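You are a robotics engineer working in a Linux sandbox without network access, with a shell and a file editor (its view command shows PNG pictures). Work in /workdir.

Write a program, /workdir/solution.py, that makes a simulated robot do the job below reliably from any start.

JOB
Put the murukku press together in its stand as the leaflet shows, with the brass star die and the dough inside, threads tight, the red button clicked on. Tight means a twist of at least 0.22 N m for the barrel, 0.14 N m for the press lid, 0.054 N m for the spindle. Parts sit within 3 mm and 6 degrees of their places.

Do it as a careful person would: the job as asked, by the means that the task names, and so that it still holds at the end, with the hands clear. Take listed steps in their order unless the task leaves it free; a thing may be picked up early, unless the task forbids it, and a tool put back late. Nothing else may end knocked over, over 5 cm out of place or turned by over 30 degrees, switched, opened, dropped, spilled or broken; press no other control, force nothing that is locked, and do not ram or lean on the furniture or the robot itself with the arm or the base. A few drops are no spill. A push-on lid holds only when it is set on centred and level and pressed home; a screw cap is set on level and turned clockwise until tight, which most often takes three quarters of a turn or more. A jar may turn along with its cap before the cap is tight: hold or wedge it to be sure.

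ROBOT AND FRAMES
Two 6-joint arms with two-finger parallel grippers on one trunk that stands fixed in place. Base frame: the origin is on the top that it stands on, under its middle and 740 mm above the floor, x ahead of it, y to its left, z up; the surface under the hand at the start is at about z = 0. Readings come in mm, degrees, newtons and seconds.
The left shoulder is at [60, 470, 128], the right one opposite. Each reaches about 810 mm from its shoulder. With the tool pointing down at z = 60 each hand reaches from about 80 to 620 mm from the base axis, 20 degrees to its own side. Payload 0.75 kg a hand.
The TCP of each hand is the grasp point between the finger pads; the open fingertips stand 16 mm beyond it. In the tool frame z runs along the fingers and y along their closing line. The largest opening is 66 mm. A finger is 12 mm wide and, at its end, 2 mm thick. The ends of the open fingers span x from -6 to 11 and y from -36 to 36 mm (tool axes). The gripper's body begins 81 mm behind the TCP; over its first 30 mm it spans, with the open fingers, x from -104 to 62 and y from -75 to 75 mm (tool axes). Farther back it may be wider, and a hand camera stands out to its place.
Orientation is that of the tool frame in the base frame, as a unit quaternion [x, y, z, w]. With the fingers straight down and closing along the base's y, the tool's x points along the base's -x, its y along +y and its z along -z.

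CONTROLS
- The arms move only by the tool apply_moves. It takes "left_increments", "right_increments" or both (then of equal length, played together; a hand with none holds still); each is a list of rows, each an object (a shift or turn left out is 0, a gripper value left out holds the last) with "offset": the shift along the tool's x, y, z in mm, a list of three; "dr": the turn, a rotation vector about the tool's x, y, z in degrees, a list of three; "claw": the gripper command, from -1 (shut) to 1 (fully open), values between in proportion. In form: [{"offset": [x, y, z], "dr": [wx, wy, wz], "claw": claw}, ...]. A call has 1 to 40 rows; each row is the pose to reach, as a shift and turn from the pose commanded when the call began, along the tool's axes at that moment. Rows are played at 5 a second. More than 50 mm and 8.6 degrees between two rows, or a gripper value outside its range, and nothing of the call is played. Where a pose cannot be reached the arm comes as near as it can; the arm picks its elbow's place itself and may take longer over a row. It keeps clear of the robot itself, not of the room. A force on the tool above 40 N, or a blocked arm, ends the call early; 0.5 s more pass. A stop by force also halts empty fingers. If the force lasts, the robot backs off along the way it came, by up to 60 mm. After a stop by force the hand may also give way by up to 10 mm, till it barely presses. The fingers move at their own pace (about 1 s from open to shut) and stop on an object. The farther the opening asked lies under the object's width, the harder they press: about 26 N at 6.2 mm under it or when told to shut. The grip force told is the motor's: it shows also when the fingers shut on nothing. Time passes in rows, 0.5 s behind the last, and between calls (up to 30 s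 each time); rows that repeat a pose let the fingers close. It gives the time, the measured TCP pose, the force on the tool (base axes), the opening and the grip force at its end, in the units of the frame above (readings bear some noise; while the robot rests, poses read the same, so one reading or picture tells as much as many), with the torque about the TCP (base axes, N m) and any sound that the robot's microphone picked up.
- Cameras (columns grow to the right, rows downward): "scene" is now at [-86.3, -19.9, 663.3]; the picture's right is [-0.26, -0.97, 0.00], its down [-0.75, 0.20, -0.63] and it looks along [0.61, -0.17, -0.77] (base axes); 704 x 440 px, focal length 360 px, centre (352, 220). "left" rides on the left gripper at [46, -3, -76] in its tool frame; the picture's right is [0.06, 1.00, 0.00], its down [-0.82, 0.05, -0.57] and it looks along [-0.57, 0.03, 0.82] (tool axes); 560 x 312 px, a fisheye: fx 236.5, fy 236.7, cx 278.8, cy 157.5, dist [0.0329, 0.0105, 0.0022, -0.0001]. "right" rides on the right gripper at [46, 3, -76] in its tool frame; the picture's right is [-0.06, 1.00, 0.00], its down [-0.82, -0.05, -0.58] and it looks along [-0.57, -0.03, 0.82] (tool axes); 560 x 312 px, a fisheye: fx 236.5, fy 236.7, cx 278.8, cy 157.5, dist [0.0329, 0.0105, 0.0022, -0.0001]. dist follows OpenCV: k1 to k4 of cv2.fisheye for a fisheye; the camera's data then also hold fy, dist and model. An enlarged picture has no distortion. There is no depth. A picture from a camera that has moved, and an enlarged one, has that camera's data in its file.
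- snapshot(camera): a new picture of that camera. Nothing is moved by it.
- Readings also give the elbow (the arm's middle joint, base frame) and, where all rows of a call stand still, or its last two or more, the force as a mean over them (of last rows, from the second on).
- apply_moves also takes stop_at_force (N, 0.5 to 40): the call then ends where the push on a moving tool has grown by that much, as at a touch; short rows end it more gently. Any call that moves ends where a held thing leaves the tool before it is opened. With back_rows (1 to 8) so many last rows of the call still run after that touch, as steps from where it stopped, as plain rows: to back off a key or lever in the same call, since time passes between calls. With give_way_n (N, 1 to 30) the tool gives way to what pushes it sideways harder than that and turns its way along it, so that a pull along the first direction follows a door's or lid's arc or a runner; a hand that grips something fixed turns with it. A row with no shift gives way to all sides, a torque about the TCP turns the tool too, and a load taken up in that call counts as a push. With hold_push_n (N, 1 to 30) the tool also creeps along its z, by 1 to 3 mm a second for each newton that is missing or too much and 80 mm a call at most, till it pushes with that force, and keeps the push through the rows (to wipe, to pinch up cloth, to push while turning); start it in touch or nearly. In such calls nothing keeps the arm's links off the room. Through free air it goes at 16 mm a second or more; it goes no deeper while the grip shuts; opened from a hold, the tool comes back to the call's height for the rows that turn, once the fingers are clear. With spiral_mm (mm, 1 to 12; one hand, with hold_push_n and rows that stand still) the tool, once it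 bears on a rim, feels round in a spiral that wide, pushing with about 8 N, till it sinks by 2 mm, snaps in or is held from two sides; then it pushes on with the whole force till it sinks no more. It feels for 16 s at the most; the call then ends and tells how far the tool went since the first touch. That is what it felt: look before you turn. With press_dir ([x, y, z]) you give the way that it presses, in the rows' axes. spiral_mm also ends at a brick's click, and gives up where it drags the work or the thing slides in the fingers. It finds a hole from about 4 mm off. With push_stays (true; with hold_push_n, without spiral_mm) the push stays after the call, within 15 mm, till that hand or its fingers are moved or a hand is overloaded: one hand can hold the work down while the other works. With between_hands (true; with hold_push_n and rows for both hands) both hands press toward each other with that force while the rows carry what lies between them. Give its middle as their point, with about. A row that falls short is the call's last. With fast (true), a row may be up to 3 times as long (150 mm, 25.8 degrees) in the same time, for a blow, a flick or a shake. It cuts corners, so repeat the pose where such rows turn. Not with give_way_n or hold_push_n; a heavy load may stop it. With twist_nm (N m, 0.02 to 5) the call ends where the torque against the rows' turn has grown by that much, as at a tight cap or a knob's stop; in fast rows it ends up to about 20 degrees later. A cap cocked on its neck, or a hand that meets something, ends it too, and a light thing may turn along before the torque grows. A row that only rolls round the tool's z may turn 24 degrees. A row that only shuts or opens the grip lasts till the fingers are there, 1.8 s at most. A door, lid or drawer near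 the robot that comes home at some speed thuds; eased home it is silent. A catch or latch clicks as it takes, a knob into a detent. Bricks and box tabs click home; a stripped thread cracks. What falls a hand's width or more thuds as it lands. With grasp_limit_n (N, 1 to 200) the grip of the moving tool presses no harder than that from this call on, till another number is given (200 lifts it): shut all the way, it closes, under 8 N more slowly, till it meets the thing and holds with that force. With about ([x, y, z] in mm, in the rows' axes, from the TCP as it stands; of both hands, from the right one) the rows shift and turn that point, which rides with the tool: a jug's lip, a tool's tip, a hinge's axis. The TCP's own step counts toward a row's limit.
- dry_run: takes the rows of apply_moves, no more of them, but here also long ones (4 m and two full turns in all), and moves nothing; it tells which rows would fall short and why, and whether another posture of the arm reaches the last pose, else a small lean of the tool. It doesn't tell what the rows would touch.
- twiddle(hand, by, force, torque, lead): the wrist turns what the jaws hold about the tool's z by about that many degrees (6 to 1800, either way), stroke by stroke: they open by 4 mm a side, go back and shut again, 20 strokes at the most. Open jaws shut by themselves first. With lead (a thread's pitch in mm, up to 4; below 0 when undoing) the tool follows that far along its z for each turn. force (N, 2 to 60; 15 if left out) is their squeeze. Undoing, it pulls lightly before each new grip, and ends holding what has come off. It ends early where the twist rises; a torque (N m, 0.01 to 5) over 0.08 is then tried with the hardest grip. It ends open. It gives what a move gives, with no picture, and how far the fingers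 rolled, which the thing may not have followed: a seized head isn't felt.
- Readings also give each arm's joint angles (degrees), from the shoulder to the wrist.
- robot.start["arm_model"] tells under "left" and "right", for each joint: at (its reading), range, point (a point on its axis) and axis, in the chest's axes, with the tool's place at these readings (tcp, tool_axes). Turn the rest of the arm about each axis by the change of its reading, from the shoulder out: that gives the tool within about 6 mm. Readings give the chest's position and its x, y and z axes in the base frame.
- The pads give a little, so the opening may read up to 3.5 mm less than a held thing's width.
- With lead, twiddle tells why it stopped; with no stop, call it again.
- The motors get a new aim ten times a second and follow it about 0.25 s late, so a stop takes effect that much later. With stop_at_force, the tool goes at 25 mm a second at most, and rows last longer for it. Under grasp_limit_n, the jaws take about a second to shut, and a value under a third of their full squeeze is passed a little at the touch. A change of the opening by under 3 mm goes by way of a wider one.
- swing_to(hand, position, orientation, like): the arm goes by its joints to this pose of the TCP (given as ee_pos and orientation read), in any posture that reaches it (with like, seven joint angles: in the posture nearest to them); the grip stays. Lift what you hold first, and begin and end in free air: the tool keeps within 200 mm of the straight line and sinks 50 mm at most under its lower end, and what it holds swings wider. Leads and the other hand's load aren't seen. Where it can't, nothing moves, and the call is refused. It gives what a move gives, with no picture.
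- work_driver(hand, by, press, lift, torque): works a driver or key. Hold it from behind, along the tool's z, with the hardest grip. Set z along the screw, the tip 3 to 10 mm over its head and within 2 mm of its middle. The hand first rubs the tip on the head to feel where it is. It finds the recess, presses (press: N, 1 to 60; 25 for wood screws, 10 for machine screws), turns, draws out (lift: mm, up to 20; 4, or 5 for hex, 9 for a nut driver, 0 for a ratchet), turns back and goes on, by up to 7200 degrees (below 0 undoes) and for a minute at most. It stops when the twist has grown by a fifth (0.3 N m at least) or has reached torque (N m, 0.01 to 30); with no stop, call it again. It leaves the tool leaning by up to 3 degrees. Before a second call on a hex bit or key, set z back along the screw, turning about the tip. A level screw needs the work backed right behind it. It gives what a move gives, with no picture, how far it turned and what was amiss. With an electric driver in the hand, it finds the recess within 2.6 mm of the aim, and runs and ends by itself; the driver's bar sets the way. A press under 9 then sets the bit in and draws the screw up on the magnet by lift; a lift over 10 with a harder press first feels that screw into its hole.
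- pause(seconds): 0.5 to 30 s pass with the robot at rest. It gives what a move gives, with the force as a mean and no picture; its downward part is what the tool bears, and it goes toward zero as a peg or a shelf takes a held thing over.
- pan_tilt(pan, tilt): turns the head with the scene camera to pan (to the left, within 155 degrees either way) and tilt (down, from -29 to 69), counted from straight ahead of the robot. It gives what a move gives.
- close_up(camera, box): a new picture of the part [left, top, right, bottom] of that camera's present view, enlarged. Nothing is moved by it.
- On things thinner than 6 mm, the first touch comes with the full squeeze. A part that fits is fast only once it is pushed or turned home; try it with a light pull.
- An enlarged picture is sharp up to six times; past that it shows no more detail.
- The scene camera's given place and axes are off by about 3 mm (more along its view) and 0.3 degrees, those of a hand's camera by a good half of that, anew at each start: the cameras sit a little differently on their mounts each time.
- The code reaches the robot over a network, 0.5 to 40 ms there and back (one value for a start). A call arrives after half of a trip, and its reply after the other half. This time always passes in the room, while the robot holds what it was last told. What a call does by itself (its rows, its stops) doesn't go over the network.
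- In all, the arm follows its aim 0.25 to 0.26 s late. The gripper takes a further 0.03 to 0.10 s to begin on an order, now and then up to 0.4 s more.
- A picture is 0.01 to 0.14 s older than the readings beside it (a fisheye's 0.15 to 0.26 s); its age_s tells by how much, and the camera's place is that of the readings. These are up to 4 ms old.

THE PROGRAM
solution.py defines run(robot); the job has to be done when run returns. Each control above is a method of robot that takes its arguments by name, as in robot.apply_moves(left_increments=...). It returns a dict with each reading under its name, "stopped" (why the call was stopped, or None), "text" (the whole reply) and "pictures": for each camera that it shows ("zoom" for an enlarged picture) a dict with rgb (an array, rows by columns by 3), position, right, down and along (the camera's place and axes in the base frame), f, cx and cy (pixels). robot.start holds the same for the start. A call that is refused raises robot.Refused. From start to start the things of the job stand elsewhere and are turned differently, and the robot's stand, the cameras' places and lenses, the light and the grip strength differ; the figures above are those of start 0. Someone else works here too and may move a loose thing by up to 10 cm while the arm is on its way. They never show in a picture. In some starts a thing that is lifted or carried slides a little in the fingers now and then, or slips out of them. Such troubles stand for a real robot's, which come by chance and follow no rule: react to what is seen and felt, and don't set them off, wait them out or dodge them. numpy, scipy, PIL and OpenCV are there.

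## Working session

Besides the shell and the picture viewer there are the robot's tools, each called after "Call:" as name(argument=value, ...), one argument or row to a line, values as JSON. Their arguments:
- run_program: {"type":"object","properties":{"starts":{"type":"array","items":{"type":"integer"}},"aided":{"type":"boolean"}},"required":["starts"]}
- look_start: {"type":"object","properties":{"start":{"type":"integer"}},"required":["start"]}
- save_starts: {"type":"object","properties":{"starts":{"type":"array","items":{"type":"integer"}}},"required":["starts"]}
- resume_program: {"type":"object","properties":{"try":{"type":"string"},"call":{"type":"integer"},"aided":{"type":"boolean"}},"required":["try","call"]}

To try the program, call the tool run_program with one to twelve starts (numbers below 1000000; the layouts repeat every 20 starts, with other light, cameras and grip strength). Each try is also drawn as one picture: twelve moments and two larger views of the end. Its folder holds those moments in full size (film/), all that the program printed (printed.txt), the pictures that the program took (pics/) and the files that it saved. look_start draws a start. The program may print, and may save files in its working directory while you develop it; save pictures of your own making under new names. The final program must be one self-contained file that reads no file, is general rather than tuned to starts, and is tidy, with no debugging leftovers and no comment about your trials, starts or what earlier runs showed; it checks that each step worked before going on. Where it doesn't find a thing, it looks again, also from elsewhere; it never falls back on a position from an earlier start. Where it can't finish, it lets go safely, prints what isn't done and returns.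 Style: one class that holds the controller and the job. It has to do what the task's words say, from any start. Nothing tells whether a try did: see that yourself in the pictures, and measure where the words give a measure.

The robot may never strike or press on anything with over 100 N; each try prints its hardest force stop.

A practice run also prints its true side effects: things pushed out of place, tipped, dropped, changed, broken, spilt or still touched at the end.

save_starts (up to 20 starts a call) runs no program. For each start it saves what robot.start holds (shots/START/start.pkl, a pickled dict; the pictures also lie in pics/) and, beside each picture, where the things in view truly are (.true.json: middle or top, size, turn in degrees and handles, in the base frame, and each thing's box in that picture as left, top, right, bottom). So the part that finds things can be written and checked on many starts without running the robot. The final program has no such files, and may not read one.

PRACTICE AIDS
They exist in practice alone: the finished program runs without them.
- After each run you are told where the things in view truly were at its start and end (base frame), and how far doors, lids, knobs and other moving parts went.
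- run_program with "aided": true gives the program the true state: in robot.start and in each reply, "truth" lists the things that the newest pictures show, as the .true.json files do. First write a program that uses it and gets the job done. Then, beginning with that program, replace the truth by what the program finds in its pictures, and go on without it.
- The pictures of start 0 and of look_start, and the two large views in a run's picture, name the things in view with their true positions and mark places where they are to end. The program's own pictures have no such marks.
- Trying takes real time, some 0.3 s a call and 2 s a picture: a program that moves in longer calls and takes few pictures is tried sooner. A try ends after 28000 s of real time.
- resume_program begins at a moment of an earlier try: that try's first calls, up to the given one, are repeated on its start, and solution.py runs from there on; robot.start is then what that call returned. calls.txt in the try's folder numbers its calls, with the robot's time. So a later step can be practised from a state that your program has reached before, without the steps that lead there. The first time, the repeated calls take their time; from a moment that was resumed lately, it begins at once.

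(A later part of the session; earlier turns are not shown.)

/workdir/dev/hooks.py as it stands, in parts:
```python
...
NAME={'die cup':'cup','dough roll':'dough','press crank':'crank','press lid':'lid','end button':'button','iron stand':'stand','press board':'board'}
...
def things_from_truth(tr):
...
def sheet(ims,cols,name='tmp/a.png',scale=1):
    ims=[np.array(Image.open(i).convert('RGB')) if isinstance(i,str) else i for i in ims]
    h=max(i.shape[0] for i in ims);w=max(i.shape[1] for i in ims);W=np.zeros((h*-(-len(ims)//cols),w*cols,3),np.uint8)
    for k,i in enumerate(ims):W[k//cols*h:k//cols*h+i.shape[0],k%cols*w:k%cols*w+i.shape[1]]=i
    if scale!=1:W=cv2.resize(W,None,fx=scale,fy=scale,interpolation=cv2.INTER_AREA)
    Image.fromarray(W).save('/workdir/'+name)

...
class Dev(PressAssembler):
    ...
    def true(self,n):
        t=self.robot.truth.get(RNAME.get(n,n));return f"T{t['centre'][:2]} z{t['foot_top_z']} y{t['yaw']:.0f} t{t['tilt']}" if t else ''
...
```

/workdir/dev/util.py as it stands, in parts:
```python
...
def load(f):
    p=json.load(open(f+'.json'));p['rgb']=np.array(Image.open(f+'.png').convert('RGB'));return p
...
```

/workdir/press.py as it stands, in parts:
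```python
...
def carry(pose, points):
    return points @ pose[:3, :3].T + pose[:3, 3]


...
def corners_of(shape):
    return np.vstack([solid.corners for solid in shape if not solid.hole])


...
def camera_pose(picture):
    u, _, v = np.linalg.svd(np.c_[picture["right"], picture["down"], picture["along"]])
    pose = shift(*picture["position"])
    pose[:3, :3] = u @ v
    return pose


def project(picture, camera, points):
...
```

View /workdir/runs/019_start2/survey.jpg

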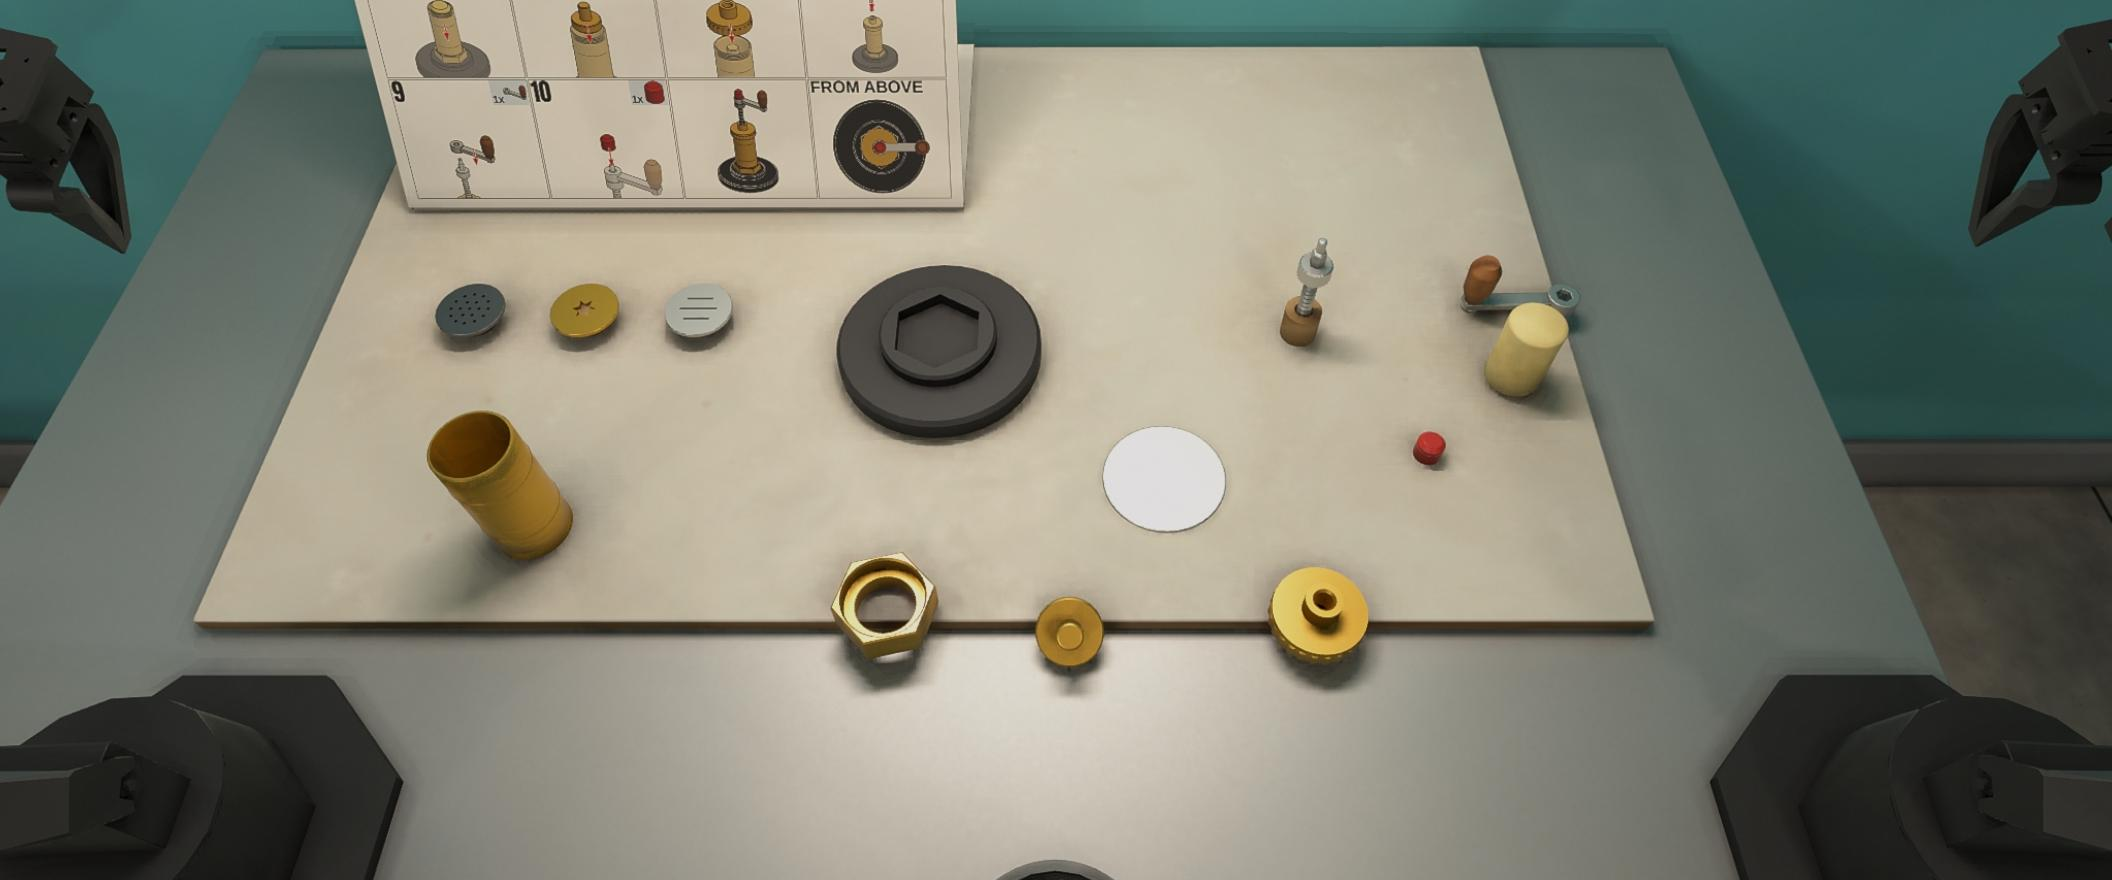

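Call:
run_program(
  starts=[10,11,13,14,16,17,18,19],
  aided=true,
)

```text
start 10: the program ran to its end; ended at 7 s after 12 calls; force stops 0; side effects: none; picture: runs/020_start10/film.png
truly, at the start (base frame, mm): die cup middle [196.0, 163.0, 24.0], turned 74.0 degrees; star die middle [425.0, 330.0, 26.0], turned -90.0 degrees; dough roll middle [260.0, -21.0, 42.0], turned -158.0 degrees; piston middle [239.0, -249.0, 28.0], turned -88.0 degrees; press crank middle [467.0, -204.0, 36.0], turned 81.0 degrees; barrel middle [331.0, 340.0, 60.0], turned -56.0 degrees; press lid middle [293.0, -159.0, 26.0], turned -179.0 degrees; spindle middle [415.0, -170.0, 59.0], turned -90.0 degrees; end button middle [199.0, -136.0, 20.0], turned -123.0 degrees; iron stand middle [395.0, 80.0, 26.0], turned -90.0 degrees; press board middle [460.0, 80.0, 19.0], turned -90.0 degrees; ribbon die middle [425.0, 250.0, 26.0], turned -90.0 degrees; leaflet middle [628.0, 280.0, 145.0], turned -90.0 degrees
truly, at the end (base frame, mm): die cup middle [196.0, 163.0, 24.0], turned 74.0 degrees; star die middle [425.0, 330.0, 26.0], turned -90.0 degrees; dough roll middle [260.0, -21.0, 42.0], turned -158.0 degrees; piston middle [239.0, -249.0, 28.0], turned -88.0 degrees; press crank middle [467.0, -204.0, 36.0], turned 81.0 degrees; barrel middle [331.0, 340.0, 60.0], turned -56.0 degrees; press lid middle [293.0, -159.0, 26.0], turned -179.0 degrees; spindle middle [415.0, -170.0, 59.0], turned -90.0 degrees; end button middle [199.0, -136.0, 20.0], turned -123.0 degrees; sev die middle [425.0, 410.0, 26.0], turned -90.0 degrees; ribbon die middle [425.0, 250.0, 26.0], turned -90.0 degrees; leaflet middle [628.0, 280.0, 145.0], turned -90.0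 degrees

start 11: the program ran to its end; ended at 7 s after 12 calls; force stops 0; side effects: none; picture: runs/020_start11/film.png
truly, at the start (base frame, mm): die cup middle [200.0, 291.0, 24.0], turned -22.0 degrees; star die middle [425.0, 330.0, 26.0], turned -90.0 degrees; dough roll middle [249.0, 92.0, 42.0], turned 148.0 degrees; piston middle [479.0, -331.0, 28.0], turned 155.0 degrees; press crank middle [283.0, -273.0, 36.0], turned 85.0 degrees; barrel middle [138.0, 240.0, 24.0], turned 88.0 degrees; press lid middle [298.0, -89.0, 28.0], turned 36.0 degrees; spindle middle [415.0, -170.0, 59.0], turned -90.0 degrees; end button middle [380.0, -21.0, 20.0], turned -152.0 degrees; iron stand middle [395.0, 80.0, 26.0], turned -90.0 degrees; ribbon die middle [425.0, 250.0, 26.0], turned -90.0 degrees; press board middle [460.0, 80.0, 19.0], turned -90.0 degrees; sev die middle [425.0, 410.0, 26.0], turned -90.0 degrees; leaflet middle [628.0, 280.0, 145.0], turned -90.0 degrees
truly, at the end (base frame, mm): die cup middle [200.0, 291.0, 24.0], turned -22.0 degrees; star die middle [425.0, 330.0, 26.0], turned -90.0 degrees; dough roll middle [249.0, 92.0, 42.0], turned 148.0 degrees; piston middle [479.0, -331.0, 28.0], turned 155.0 degrees; press crank middle [283.0, -273.0, 36.0], turned 85.0 degrees; barrel middle [138.0, 240.0, 24.0], turned 88.0 degrees; press lid middle [298.0, -89.0, 28.0], turned 36.0 degrees; spindle middle [415.0, -170.0, 59.0], turned -90.0 degrees; end button middle [380.0, -21.0, 20.0], turned -152.0 degrees; sev die middle [425.0, 410.0, 26.0], turned -90.0 degrees; ribbon die middle [425.0, 250.0, 26.0], turned -90.0 degrees; leaflet middle [628.0, 280.0, 145.0], turned -90.0 degrees

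start 13: the program ran to its end; ended at 6 s after 12 calls; force stops 0; side effects: none; picture: runs/020_start13/film.png
truly, at the start (base frame, mm): die cup middle [165.0, -134.0, 24.0], turned 77.0 degrees; star die middle [375.0, 280.0, 26.0], turned -90.0 degrees; dough roll middle [448.0, -276.0, 42.0], turned 8.0 degrees; piston middle [134.0, -236.0, 24.0], turned 7.0 degrees; press crank middle [262.0, -358.0, 36.0], turned -149.0 degrees; barrel middle [259.0, 228.0, 60.0], turned -117.0 degrees; press lid middle [151.0, 63.0, 26.0], turned 106.0 degrees; spindle middle [365.0, -220.0, 59.0], turned -90.0 degrees; end button middle [352.0, -308.0, 20.0], turned 99.0 degrees; iron stand middle [345.0, 30.0, 26.0], turned -90.0 degrees; press board middle [410.0, 30.0, 19.0], turned -90.0 degrees; ribbon die middle [375.0, 200.0, 26.0], turned -90.0 degrees; leaflet middle [578.0, 230.0, 145.0], turned -90.0 degrees; sev die middle [375.0, 360.0, 26.0], turned -90.0 degrees
truly, at the end (base frame, mm): die cup middle [165.0, -134.0, 24.0], turned 77.0 degrees; star die middle [375.0, 280.0, 26.0], turned -90.0 degrees; dough roll middle [448.0, -276.0, 42.0], turned 8.0 degrees; piston middle [134.0, -236.0, 24.0], turned 7.0 degrees; press crank middle [262.0, -358.0, 36.0], turned -149.0 degrees; barrel middle [259.0, 228.0, 60.0], turned -117.0 degrees; press lid middle [151.0, 63.0, 26.0], turned 106.0 degrees; spindle middle [365.0, -220.0, 59.0], turned -90.0 degrees; end button middle [352.0, -308.0, 20.0], turned 99.0 degrees; sev die middle [375.0, 360.0, 26.0], turned -90.0 degrees; ribbon die middle [375.0, 200.0, 26.0], turned -90.0 degrees; leaflet middle [578.0, 230.0, 145.0], turned -90.0 degrees

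start 14: the program ran to its end; ended at 6 s after 12 calls; force stops 0; side effects: none; picture: runs/020_start14/film.png
truly, at the start (base frame, mm): die cup middle [332.0, 320.0, 24.0], turned 5.0 degrees; star die middle [425.0, 230.0, 26.0], turned -90.0 degrees; dough roll middle [267.0, -79.0, 42.0], turned 171.0 degrees; piston middle [185.0, -280.0, 24.0], turned 74.0 degrees; press crank middle [202.0, -35.0, 36.0], turned 95.0 degrees; barrel middle [277.0, 84.0, 60.0], turned -138.0 degrees; press lid middle [482.0, -245.0, 26.0], turned 18.0 degrees; spindle middle [415.0, -270.0, 59.0], turned -90.0 degrees; end button middle [473.0, -353.0, 20.0], turned 142.0 degrees; ribbon die middle [425.0, 150.0, 26.0], turned -90.0 degrees; iron stand middle [395.0, -20.0, 26.0], turned -90.0 degrees; press board middle [460.0, -20.0, 19.0], turned -90.0 degrees; sev die middle [425.0, 310.0, 26.0], turned -90.0 degrees; leaflet middle [628.0, 180.0, 145.0], turned -90.0 degrees
truly, at the end (base frame, mm): die cup middle [332.0, 320.0, 24.0], turned 5.0 degrees; star die middle [425.0, 230.0, 26.0], turned -90.0 degrees; dough roll middle [267.0, -79.0, 42.0], turned 171.0 degrees; piston middle [185.0, -280.0, 24.0], turned 74.0 degrees; press crank middle [202.0, -35.0, 36.0], turned 95.0 degrees; barrel middle [277.0, 84.0, 60.0], turned -138.0 degrees; press lid middle [482.0, -245.0, 26.0], turned 18.0 degrees; spindle middle [415.0, -270.0, 59.0], turned -90.0 degrees; end button middle [473.0, -353.0, 20.0], turned 142.0 degrees; sev die middle [425.0, 310.0, 26.0], turned -90.0 degrees; ribbon die middle [425.0, 150.0, 26.0], turned -90.0 degrees

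start 16: the program ran to its end; ended at 7 s after 12 calls; force stops 0; side effects: none; picture: runs/020_start16/film.png
truly, at the start (base frame, mm): die cup middle [212.0, 379.0, 24.0], turned -91.0 degrees; star die middle [375.0, 280.0, 26.0], turned -90.0 degrees; dough roll middle [274.0, -389.0, 42.0], turned 28.0 degrees; piston middle [441.0, -292.0, 28.0], turned 86.0 degrees; press crank middle [360.0, -300.0, 36.0], turned -89.0 degrees; barrel middle [169.0, 159.0, 60.0], turned 30.0 degrees; press lid middle [149.0, 60.0, 26.0], turned -27.0 degrees; spindle middle [365.0, -220.0, 59.0], turned -90.0 degrees; end button middle [495.0, -110.0, 20.0], turned 27.0 degrees; iron stand middle [345.0, 30.0, 26.0], turned -90.0 degrees; press board middle [410.0, 30.0, 19.0], turned -90.0 degrees; ribbon die middle [375.0, 200.0, 26.0], turned -90.0 degrees; leaflet middle [578.0, 230.0, 145.0], turned -90.0 degrees; sev die middle [375.0, 360.0, 26.0], turned -90.0 degrees
truly, at the end (base frame, mm): die cup middle [212.0, 379.0, 24.0], turned -91.0 degrees; star die middle [375.0, 280.0, 26.0], turned -90.0 degrees; dough roll middle [274.0, -389.0, 42.0], turned 28.0 degrees; piston middle [441.0, -292.0, 28.0], turned 86.0 degrees; press crank middle [360.0, -300.0, 36.0], turned -89.0 degrees; barrel middle [169.0, 159.0, 60.0], turned 30.0 degrees; press lid middle [149.0, 60.0, 26.0], turned -27.0 degrees; spindle middle [365.0, -220.0, 59.0], turned -90.0 degrees; end button middle [495.0, -110.0, 20.0], turned 27.0 degrees; sev die middle [375.0, 360.0, 26.0], turned -90.0 degrees; ribbon die middle [375.0, 200.0, 26.0], turned -90.0 degrees; leaflet middle [578.0, 230.0, 145.0], turned -90.0 degrees

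start 17: the program ran to its end; ended at 5 s after 12 calls; force stops 0; side effects: none; picture: runs/020_start17/film.png
truly, at the start (base frame, mm): die cup middle [202.0, -59.0, 24.0], turned 104.0 degrees; star die middle [425.0, 330.0, 26.0], turned -90.0 degrees; dough roll middle [349.0, -97.0, 42.0], turned -143.0 degrees; piston middle [263.0, -134.0, 28.0], turned -130.0 degrees; press crank middle [449.0, -338.0, 36.0], turned -20.0 degrees; barrel middle [258.0, 150.0, 60.0], turned 33.0 degrees; press lid middle [500.0, -97.0, 26.0], turned 131.0 degrees; spindle middle [415.0, -170.0, 59.0], turned -90.0 degrees; end button middle [306.0, -295.0, 20.0], turned 104.0 degrees; sev die middle [425.0, 410.0, 26.0], turned -90.0 degrees; ribbon die middle [425.0, 250.0, 26.0], turned -90.0 degrees; leaflet middle [628.0, 280.0, 145.0], turned -90.0 degrees; iron stand middle [395.0, 80.0, 26.0], turned -90.0 degrees; press board middle [460.0, 80.0, 19.0], turned -90.0 degrees
truly, at the end (base frame, mm): die cup middle [202.0, -59.0, 24.0], turned 104.0 degrees; star die middle [425.0, 330.0, 26.0], turned -90.0 degrees; dough roll middle [349.0, -97.0, 42.0], turned -143.0 degrees; piston middle [263.0, -134.0, 28.0], turned -130.0 degrees; press crank middle [449.0, -338.0, 36.0], turned -20.0 degrees; barrel middle [258.0, 150.0, 60.0], turned 33.0 degrees; press lid middle [500.0, -97.0, 26.0], turned 131.0 degrees; spindle middle [415.0, -170.0, 59.0], turned -90.0 degrees; end button middle [306.0, -295.0, 20.0], turned 104.0 degrees; sev die middle [425.0, 410.0, 26.0], turned -90.0 degrees; ribbon die middle [425.0, 250.0, 26.0], turned -90.0 degrees; leaflet middle [628.0, 280.0, 145.0], turned -90.0 degrees

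start 18: the program ran to its end; ended at 7 s after 12 calls; force stops 0; side effects: none; picture: runs/020_start18/film.png
truly, at the start (base frame, mm): die cup middle [339.0, 226.0, 24.0], turned -66.0 degrees; star die middle [425.0, 330.0, 26.0], turned -90.0 degrees; dough roll middle [213.0, -82.0, 42.0], turned -63.0 degrees; piston middle [466.0, -126.0, 28.0], turned -108.0 degrees; press crank middle [361.0, -320.0, 36.0], turned -168.0 degrees; barrel middle [219.0, 248.0, 60.0], turned -86.0 degrees; press lid middle [188.0, 147.0, 24.0], turned 58.0 degrees; spindle middle [415.0, -170.0, 59.0], turned -90.0 degrees; end button middle [424.0, -41.0, 20.0], turned -86.0 degrees; iron stand middle [395.0, 80.0, 26.0], turned -90.0 degrees; ribbon die middle [425.0, 250.0, 26.0], turned -90.0 degrees; press board middle [460.0, 80.0, 19.0], turned -90.0 degrees; sev die middle [425.0, 410.0, 26.0], turned -90.0 degrees; leaflet middle [628.0, 280.0, 145.0], turned -90.0 degrees
truly, at the end (base frame, mm): die cup middle [339.0, 226.0, 24.0], turned -66.0 degrees; star die middle [425.0, 330.0, 26.0], turned -90.0 degrees; dough roll middle [213.0, -82.0, 42.0], turned -63.0 degrees; piston middle [466.0, -126.0, 28.0], turned -108.0 degrees; press crank middle [361.0, -320.0, 36.0], turned -168.0 degrees; barrel middle [219.0, 248.0, 60.0], turned -86.0 degrees; press lid middle [188.0, 147.0, 24.0], turned 58.0 degrees; spindle middle [415.0, -170.0, 59.0], turned -90.0 degrees; end button middle [424.0, -41.0, 20.0], turned -86.0 degrees; sev die middle [425.0, 410.0, 26.0], turned -90.0 degrees; ribbon die middle [425.0, 250.0, 26.0], turned -90.0 degrees; leaflet middle [628.0, 280.0, 145.0], turned -90.0 degrees

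start 19: the program ran to its end; ended at 6 s after 12 calls; force stops 0; side effects: none; picture: runs/020_start19/film.png
truly, at the start (base frame, mm): die cup middle [261.0, 56.0, 24.0], turned 13.0 degrees; star die middle [425.0, 330.0, 26.0], turned -90.0 degrees; dough roll middle [349.0, -136.0, 42.0], turned -152.0 degrees; piston middle [525.0, -12.0, 28.0], turned 26.0 degrees; press crank middle [371.0, -313.0, 36.0], turned -51.0 degrees; barrel middle [198.0, 227.0, 60.0], turned -171.0 degrees; press lid middle [494.0, -119.0, 26.0], turned -151.0 degrees; spindle middle [415.0, -170.0, 59.0], turned -90.0 degrees; end button middle [290.0, -6.0, 20.0], turned 137.0 degrees; iron stand middle [395.0, 80.0, 26.0], turned -90.0 degrees; press board middle [460.0, 80.0, 19.0], turned -90.0 degrees; ribbon die middle [425.0, 250.0, 26.0], turned -90.0 degrees; leaflet middle [628.0, 280.0, 145.0], turned -90.0 degrees; sev die middle [425.0, 410.0, 26.0], turned -90.0 degrees
truly, at the end (base frame, mm): die cup middle [261.0, 56.0, 24.0], turned 13.0 degrees; star die middle [425.0, 330.0, 26.0], turned -90.0 degrees; dough roll middle [349.0, -136.0, 42.0], turned -152.0 degrees; piston middle [525.0, -12.0, 28.0], turned 26.0 degrees; press crank middle [371.0, -313.0, 36.0], turned -51.0 degrees; barrel middle [198.0, 227.0, 60.0], turned -171.0 degrees; press lid middle [494.0, -119.0, 26.0], turned -151.0 degrees; spindle middle [415.0, -170.0, 59.0], turned -90.0 degrees; end button middle [290.0, -6.0, 20.0], turned 137.0 degrees; sev die middle [425.0, 410.0, 26.0], turned -90.0 degrees; ribbon die middle [425.0, 250.0, 26.0], turned -90.0 degrees; leaflet middle [628.0, 280.0, 145.0], turned -90.0 degrees
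```

```bash
cd /workdir
python3 - <<'E'
import sys,glob; sys.path.insert(0,'dev')
from hooks import *
fs=sorted(glob.glob('runs/019*/survey.jpg')+glob.glob('runs/020*/survey.jpg'),key=lambda f:int(f.split('start')[1].split('/')[0]))
sheet(fs,3,scale=.31)
E
```

```text
(no output)
```

View /workdir/tmp/a.png

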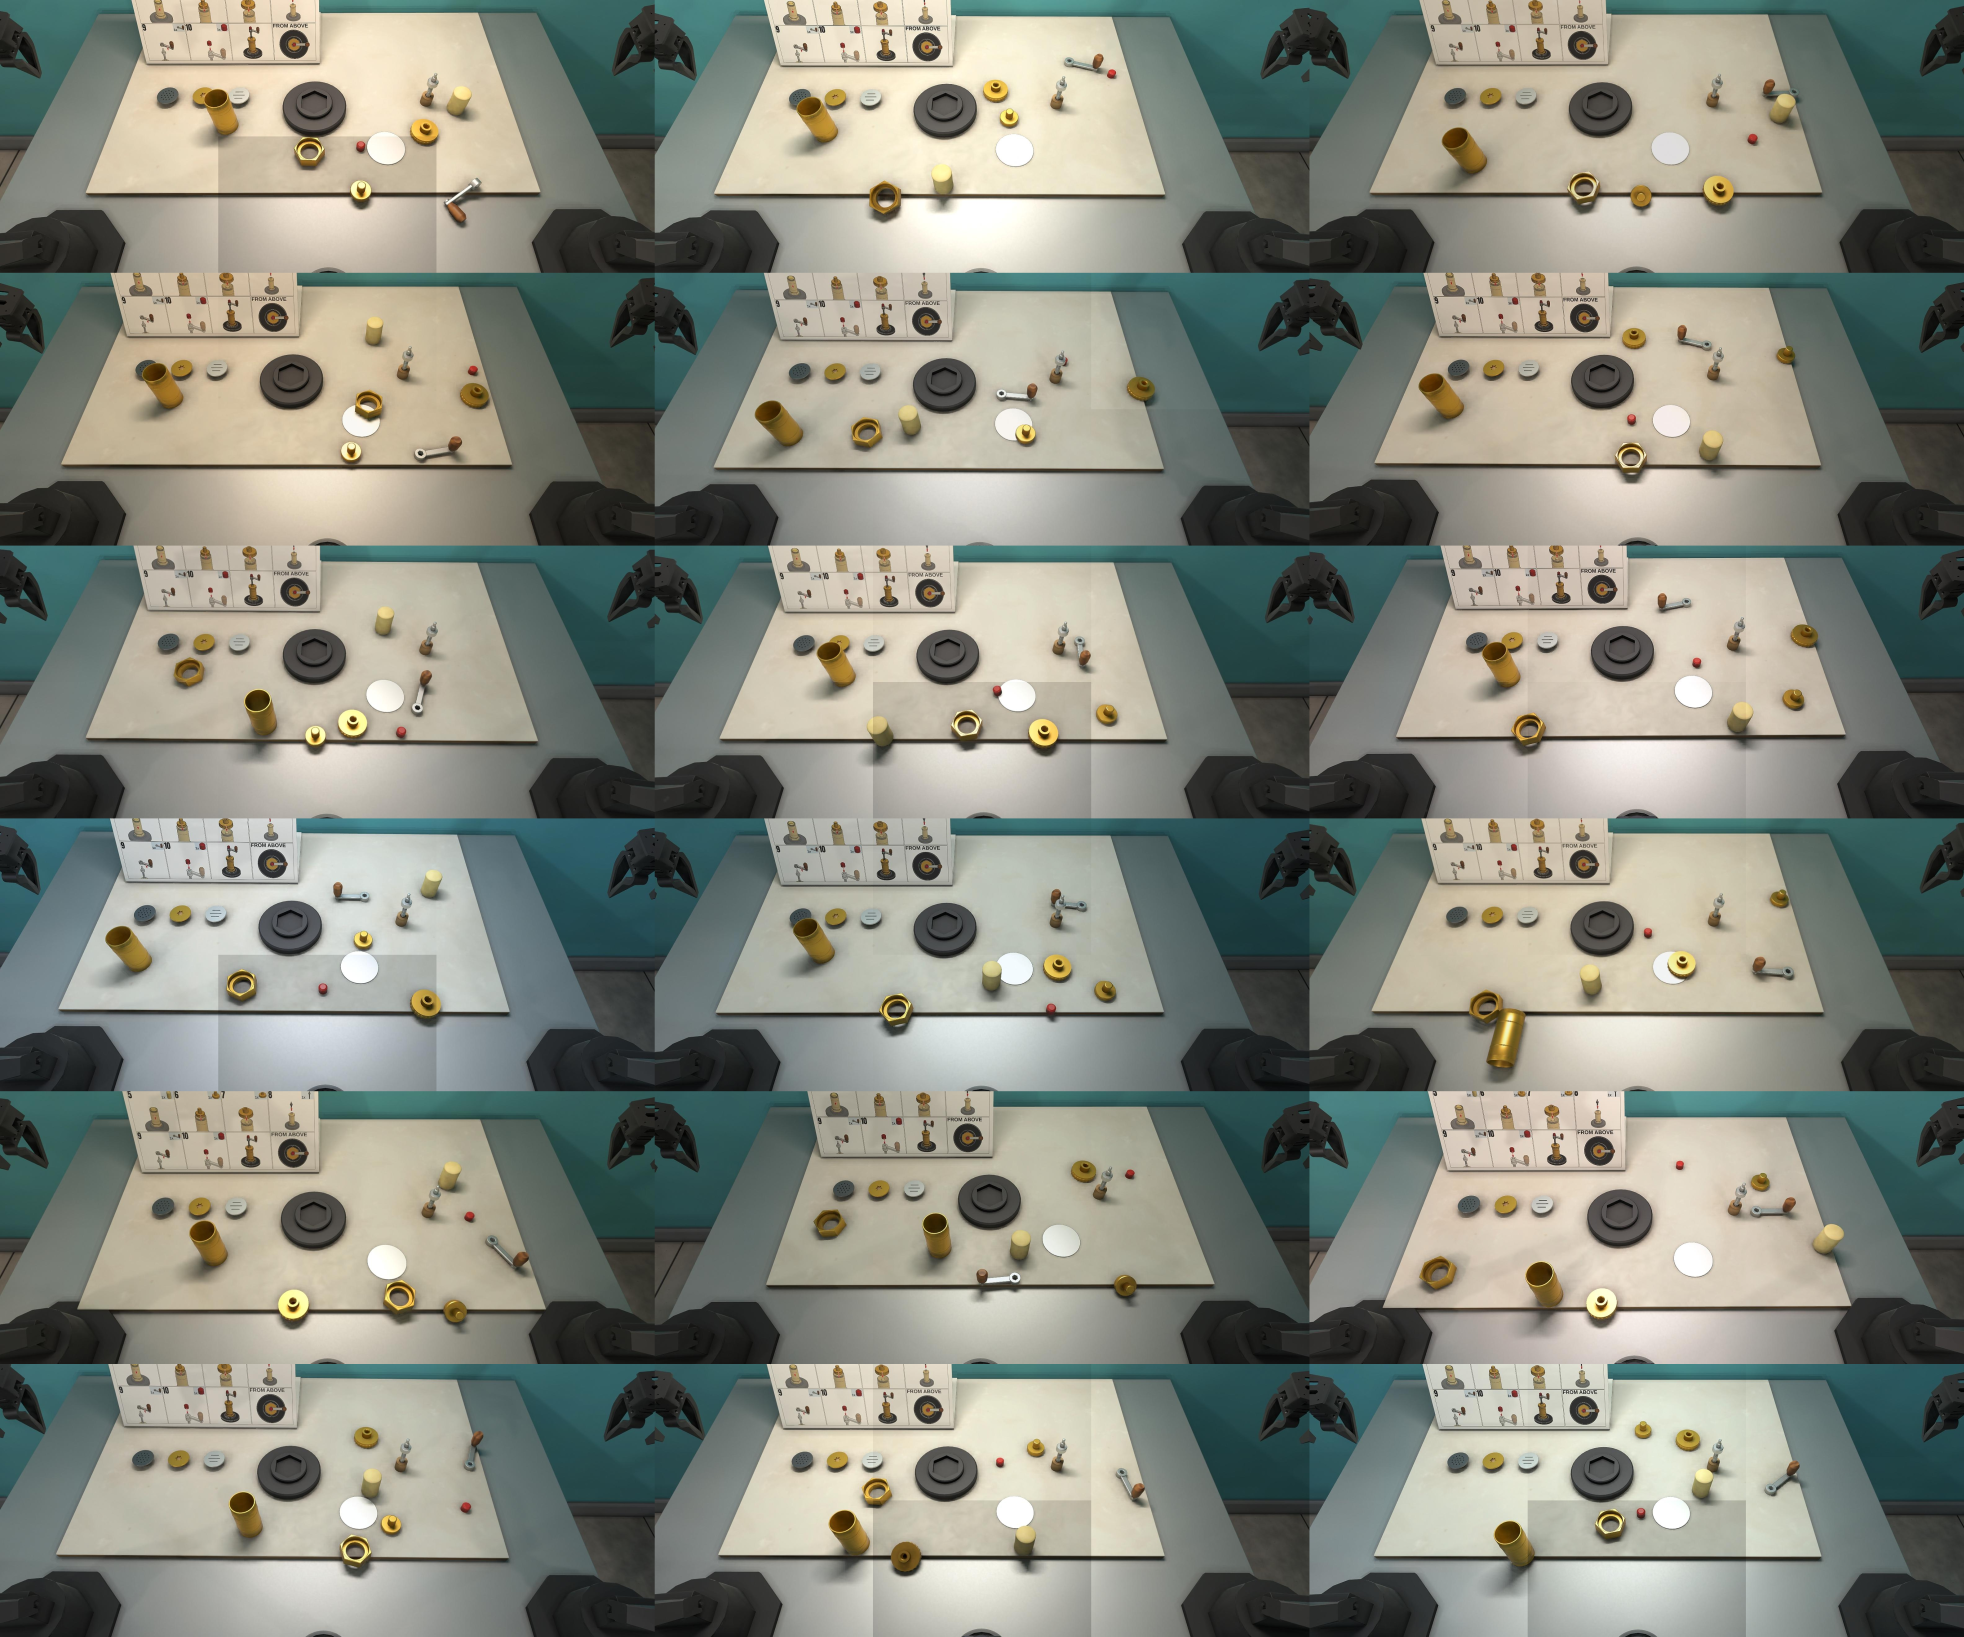

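```bash
cd /workdir && cat > dev/sv.py <<'E'
import sys,glob; sys.path.insert(0,'/workdir/dev')
from hooks import *
import json
def data(i):
    f=glob.glob(f'/workdir/runs/0[12][90]_start{i}/survey.pkl')[0];pic,wide,hands=pickle.load(open(f,'rb'))
    k=pic['f']/wide['f'];M=np.array([[k,0,pic['cx']-.5-k*(wide['cx']-.5)],[0,k,pic['cy']-.5-k*(wide['cy']-.5)]])
    ref=cv2.warpAffine(wide['rgb'],M,(2112,880));rgb=pic['rgb'].astype(np.float32)
    for r in range(2):
        for c in range(3):
            s=np.s_[r*440:r*440+440,c*704:c*704+704];rgb[s]*=np.median((ref[s][::8,::8]+1.)/(rgb[s][::8,::8]+1.),axis=(0,1))
    pic['rgb']=np.clip(rgb,0,255).astype(np.uint8);return pic,wide,hands
IDS=[0,1,2,3,4,5,6,7,8,9,10,11,13,14,16,17,18,19]
def truth(i):
    TR={}
    for c in['left','right','scene']:TR.update({NAME.get(t['name'],t['name']):t for t in json.load(open(f'/workdir/shots/{i%20}/pics/000_{c}.true.json'))['things']})
    return TR
def crop(pic,xyz,r=110,z=2):
    u=project(pic,camera_pose(pic),np.array(xyz,float)).astype(int);im=np.pad(pic['rgb'],((r,r),(r,r),(0,0)))
    return cv2.resize(im[u[1]:u[1]+2*r,u[0]:u[0]+2*r],None,fx=z,fy=z,interpolation=cv2.INTER_CUBIC)
E
python3 - <<'E'
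import sys; sys.path.insert(0,'dev')
from sv import *
ims=[]
for i,n in[(11,'barrel'),(0,'crank'),(4,'button'),(10,'crank'),(0,'star die'),(7,'star die'),(13,'piston'),(18,'lid')]:
    p=data(i)[0];ims.append(crop(p,truth(i)[n]['centre']))
sheet(ims,4)
E
```

```text
(no output)
```

View /workdir/tmp/a.png

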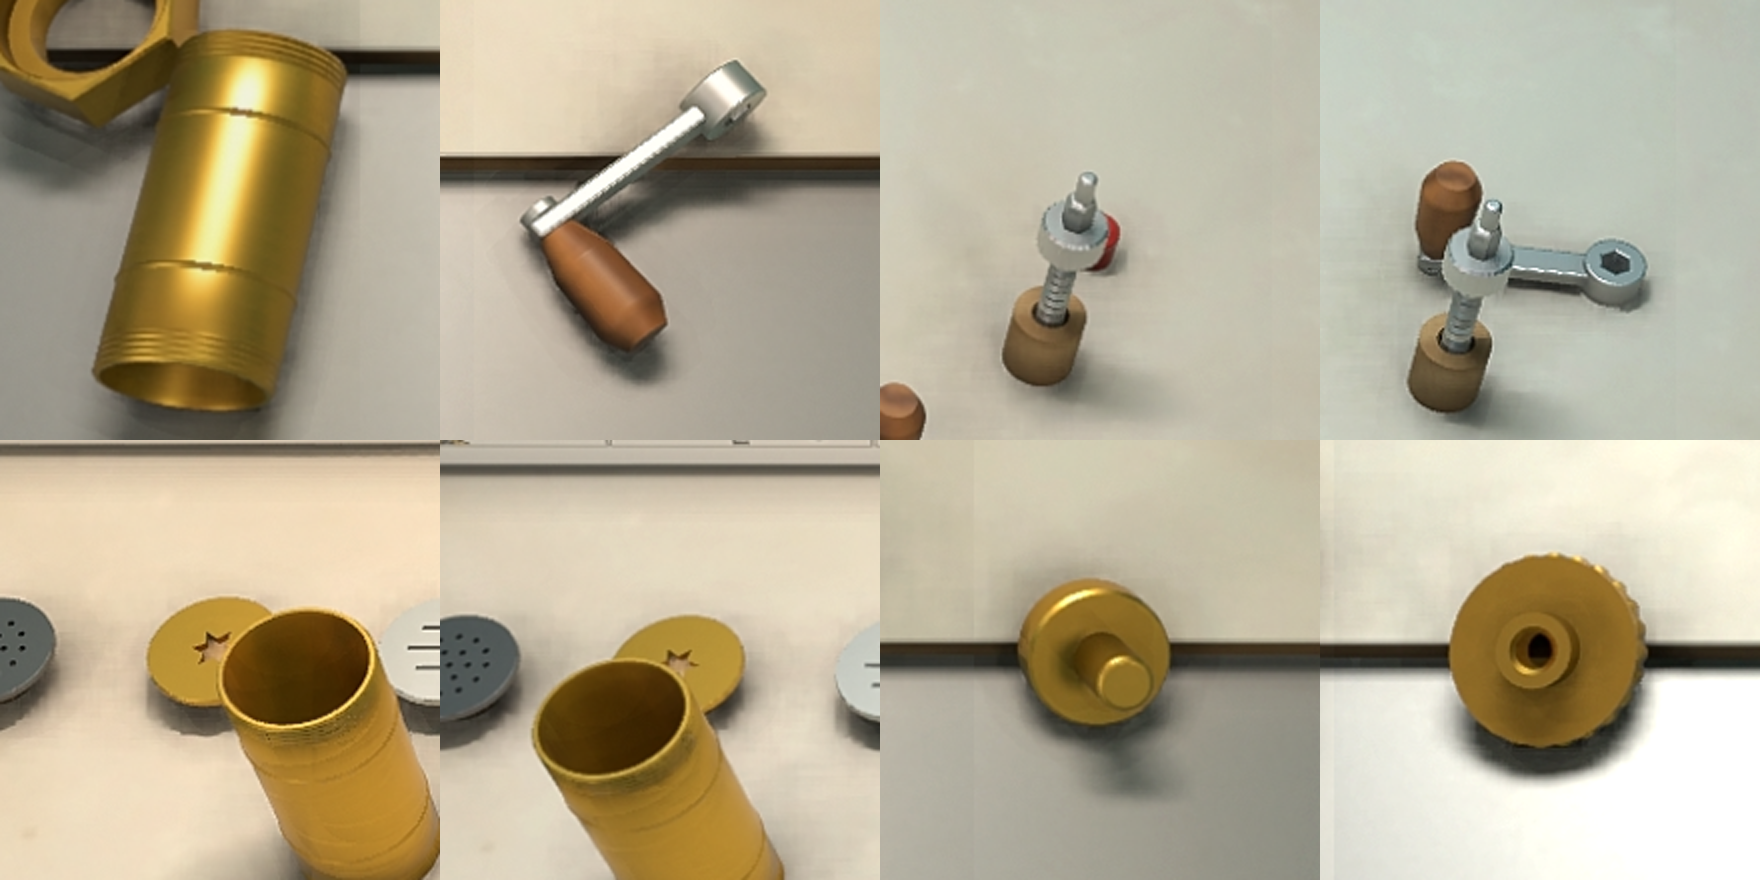

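```bash
cd /workdir && python3 - <<'E'
import sys; sys.path.insert(0,'dev')
from sv import *
acc={}
for i in IDS:
    p=data(i)[0];cam=camera_pose(p);T=truth(i);th=things_from_truth(list(T.values()))
    L=np.log(cv2.GaussianBlur(p['rgb'],(0,0),1).astype(np.float32)+6)
    g=np.stack(np.meshgrid(np.linspace(-180,100,20),np.linspace(-400,400,30),[0]),-1).reshape(-1,3)
    u=project(p,cam,carry(th['board'],g)).astype(int);W=np.median(L[u[:,1],u[:,0]],0);L-=W
    F=np.stack([L[...,0]-L[...,1],L[...,1]-L[...,2],L[...,1]],-1)
    def add(n,m):acc.setdefault(n,[]).append(np.percentile(F[m],[10,50,90],axis=0))
    acc.setdefault('board',[]).append(np.percentile(F[u[:,1],u[:,0]],[10,50,90],axis=0))
    add('table',np.s_[np.arange(760,860).repeat(50),np.tile(np.arange(500,1600,22),100)])
    for n,P in th.items():
        if n in('board','leaflet') or n in T and T[n]['tilt']>5:continue
        sh=SHAPES[n][2:5] if n=='crank' else SHAPES[n][1:2] if n=='spindle' else SHAPES[n]
        m=np.zeros(L.shape[:2],np.uint8);cv2.fillConvexPoly(m,cv2.convexHull(project(p,cam,carry(P,corners_of(sh))).astype(np.int32)),1)
        add(n,cv2.erode(m,np.ones((9,9)))>0)
np.set_printoptions(precision=2)
for n,a in acc.items():
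    a=np.array(a);print(n.ljust(11),'med min',a[:,1].min(0),'max',a[:,1].max(0),' p10',np.median(a[:,0],0),'p90',np.median(a[:,2],0))
E
```

```text
board       med min [-0.01 -0.01 -0.  ] max [0. 0. 0.]  p10 [-0.02 -0.04 -0.76] p90 [0.02 0.02 0.09]
table       med min [-0.03 -0.06 -0.1 ] max [-0.02 -0.06 -0.03]  p10 [-0.04 -0.07 -0.28] p90 [-0.02 -0.05  0.1 ]
cup         med min [ 0.05  0.16 -0.86] max [ 0.23  0.84 -0.31]  p10 [ 0.02 -0.   -1.23] p90 [0.27 0.91 0.08]
star die    med min [ 0.13  0.78 -0.4 ] max [ 0.18  0.83 -0.29]  p10 [ 0.15  0.64 -0.48] p90 [ 0.19  0.83 -0.33]
dough       med min [ 0.02  0.27 -0.58] max [0.08 0.36 0.03]  p10 [ 0.03  0.26 -0.59] p90 [0.07 0.36 0.12]
piston      med min [-0.03  0.31 -0.78] max [0.22 0.87 0.25]  p10 [ 0.09  0.47 -0.98] p90 [ 0.31  1.09 -0.19]
barrel      med min [ 0.19  0.75 -1.01] max [ 0.25  0.9  -0.57]  p10 [ 0.17  0.62 -1.42] p90 [ 0.41  1.71 -0.44]
lid         med min [-0.07  0.16 -0.75] max [0.22 0.86 0.3 ]  p10 [ 0.1   0.64 -1.05] p90 [ 0.31  1.28 -0.04]
spindle     med min [-0.06 -0.05 -0.33] max [-0.01  0.01 -0.2 ]  p10 [-0.07 -0.07 -0.61] p90 [-0.01  0.02 -0.07]
button      med min [-0.05 -0.04 -1.41] max [ 1.07  0.05 -0.39]  p10 [ 0.57 -0.02 -1.54] p90 [ 1.06  0.05 -0.77]
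stand       med min [-0.02 -0.08 -0.92] max [-0.   -0.07 -0.82]  p10 [-0.02 -0.09 -1.55] p90 [ 0.01 -0.06 -0.75]
mat         med min [-0.08 -0.14  0.09] max [ 0.02 -0.03  0.3 ]  p10 [-0.04 -0.1   0.19] p90 [-0.03 -0.08  0.22]
holder      med min [ 0.16  0.24 -0.96] max [ 0.21  0.31 -0.64]  p10 [-0.01  0.01 -1.05] p90 [ 0.21  0.33 -0.44]
ribbon die  med min [-0.06 -0.06 -0.06] max [-0.04 -0.05  0.07]  p10 [-0.06 -0.06 -0.29] p90 [-0.04 -0.04  0.03]
sev die     med min [-0.15 -0.1  -0.99] max [ 0.2   1.36 -0.78]  p10 [-0.16 -0.1  -1.01] p90 [-0.06 -0.06 -0.78]
crank       med min [ 0.27  0.23 -1.17] max [ 0.37  0.41 -0.67]  p10 [ 0.23  0.21 -1.13] p90 [ 0.38  0.41 -0.61]
```

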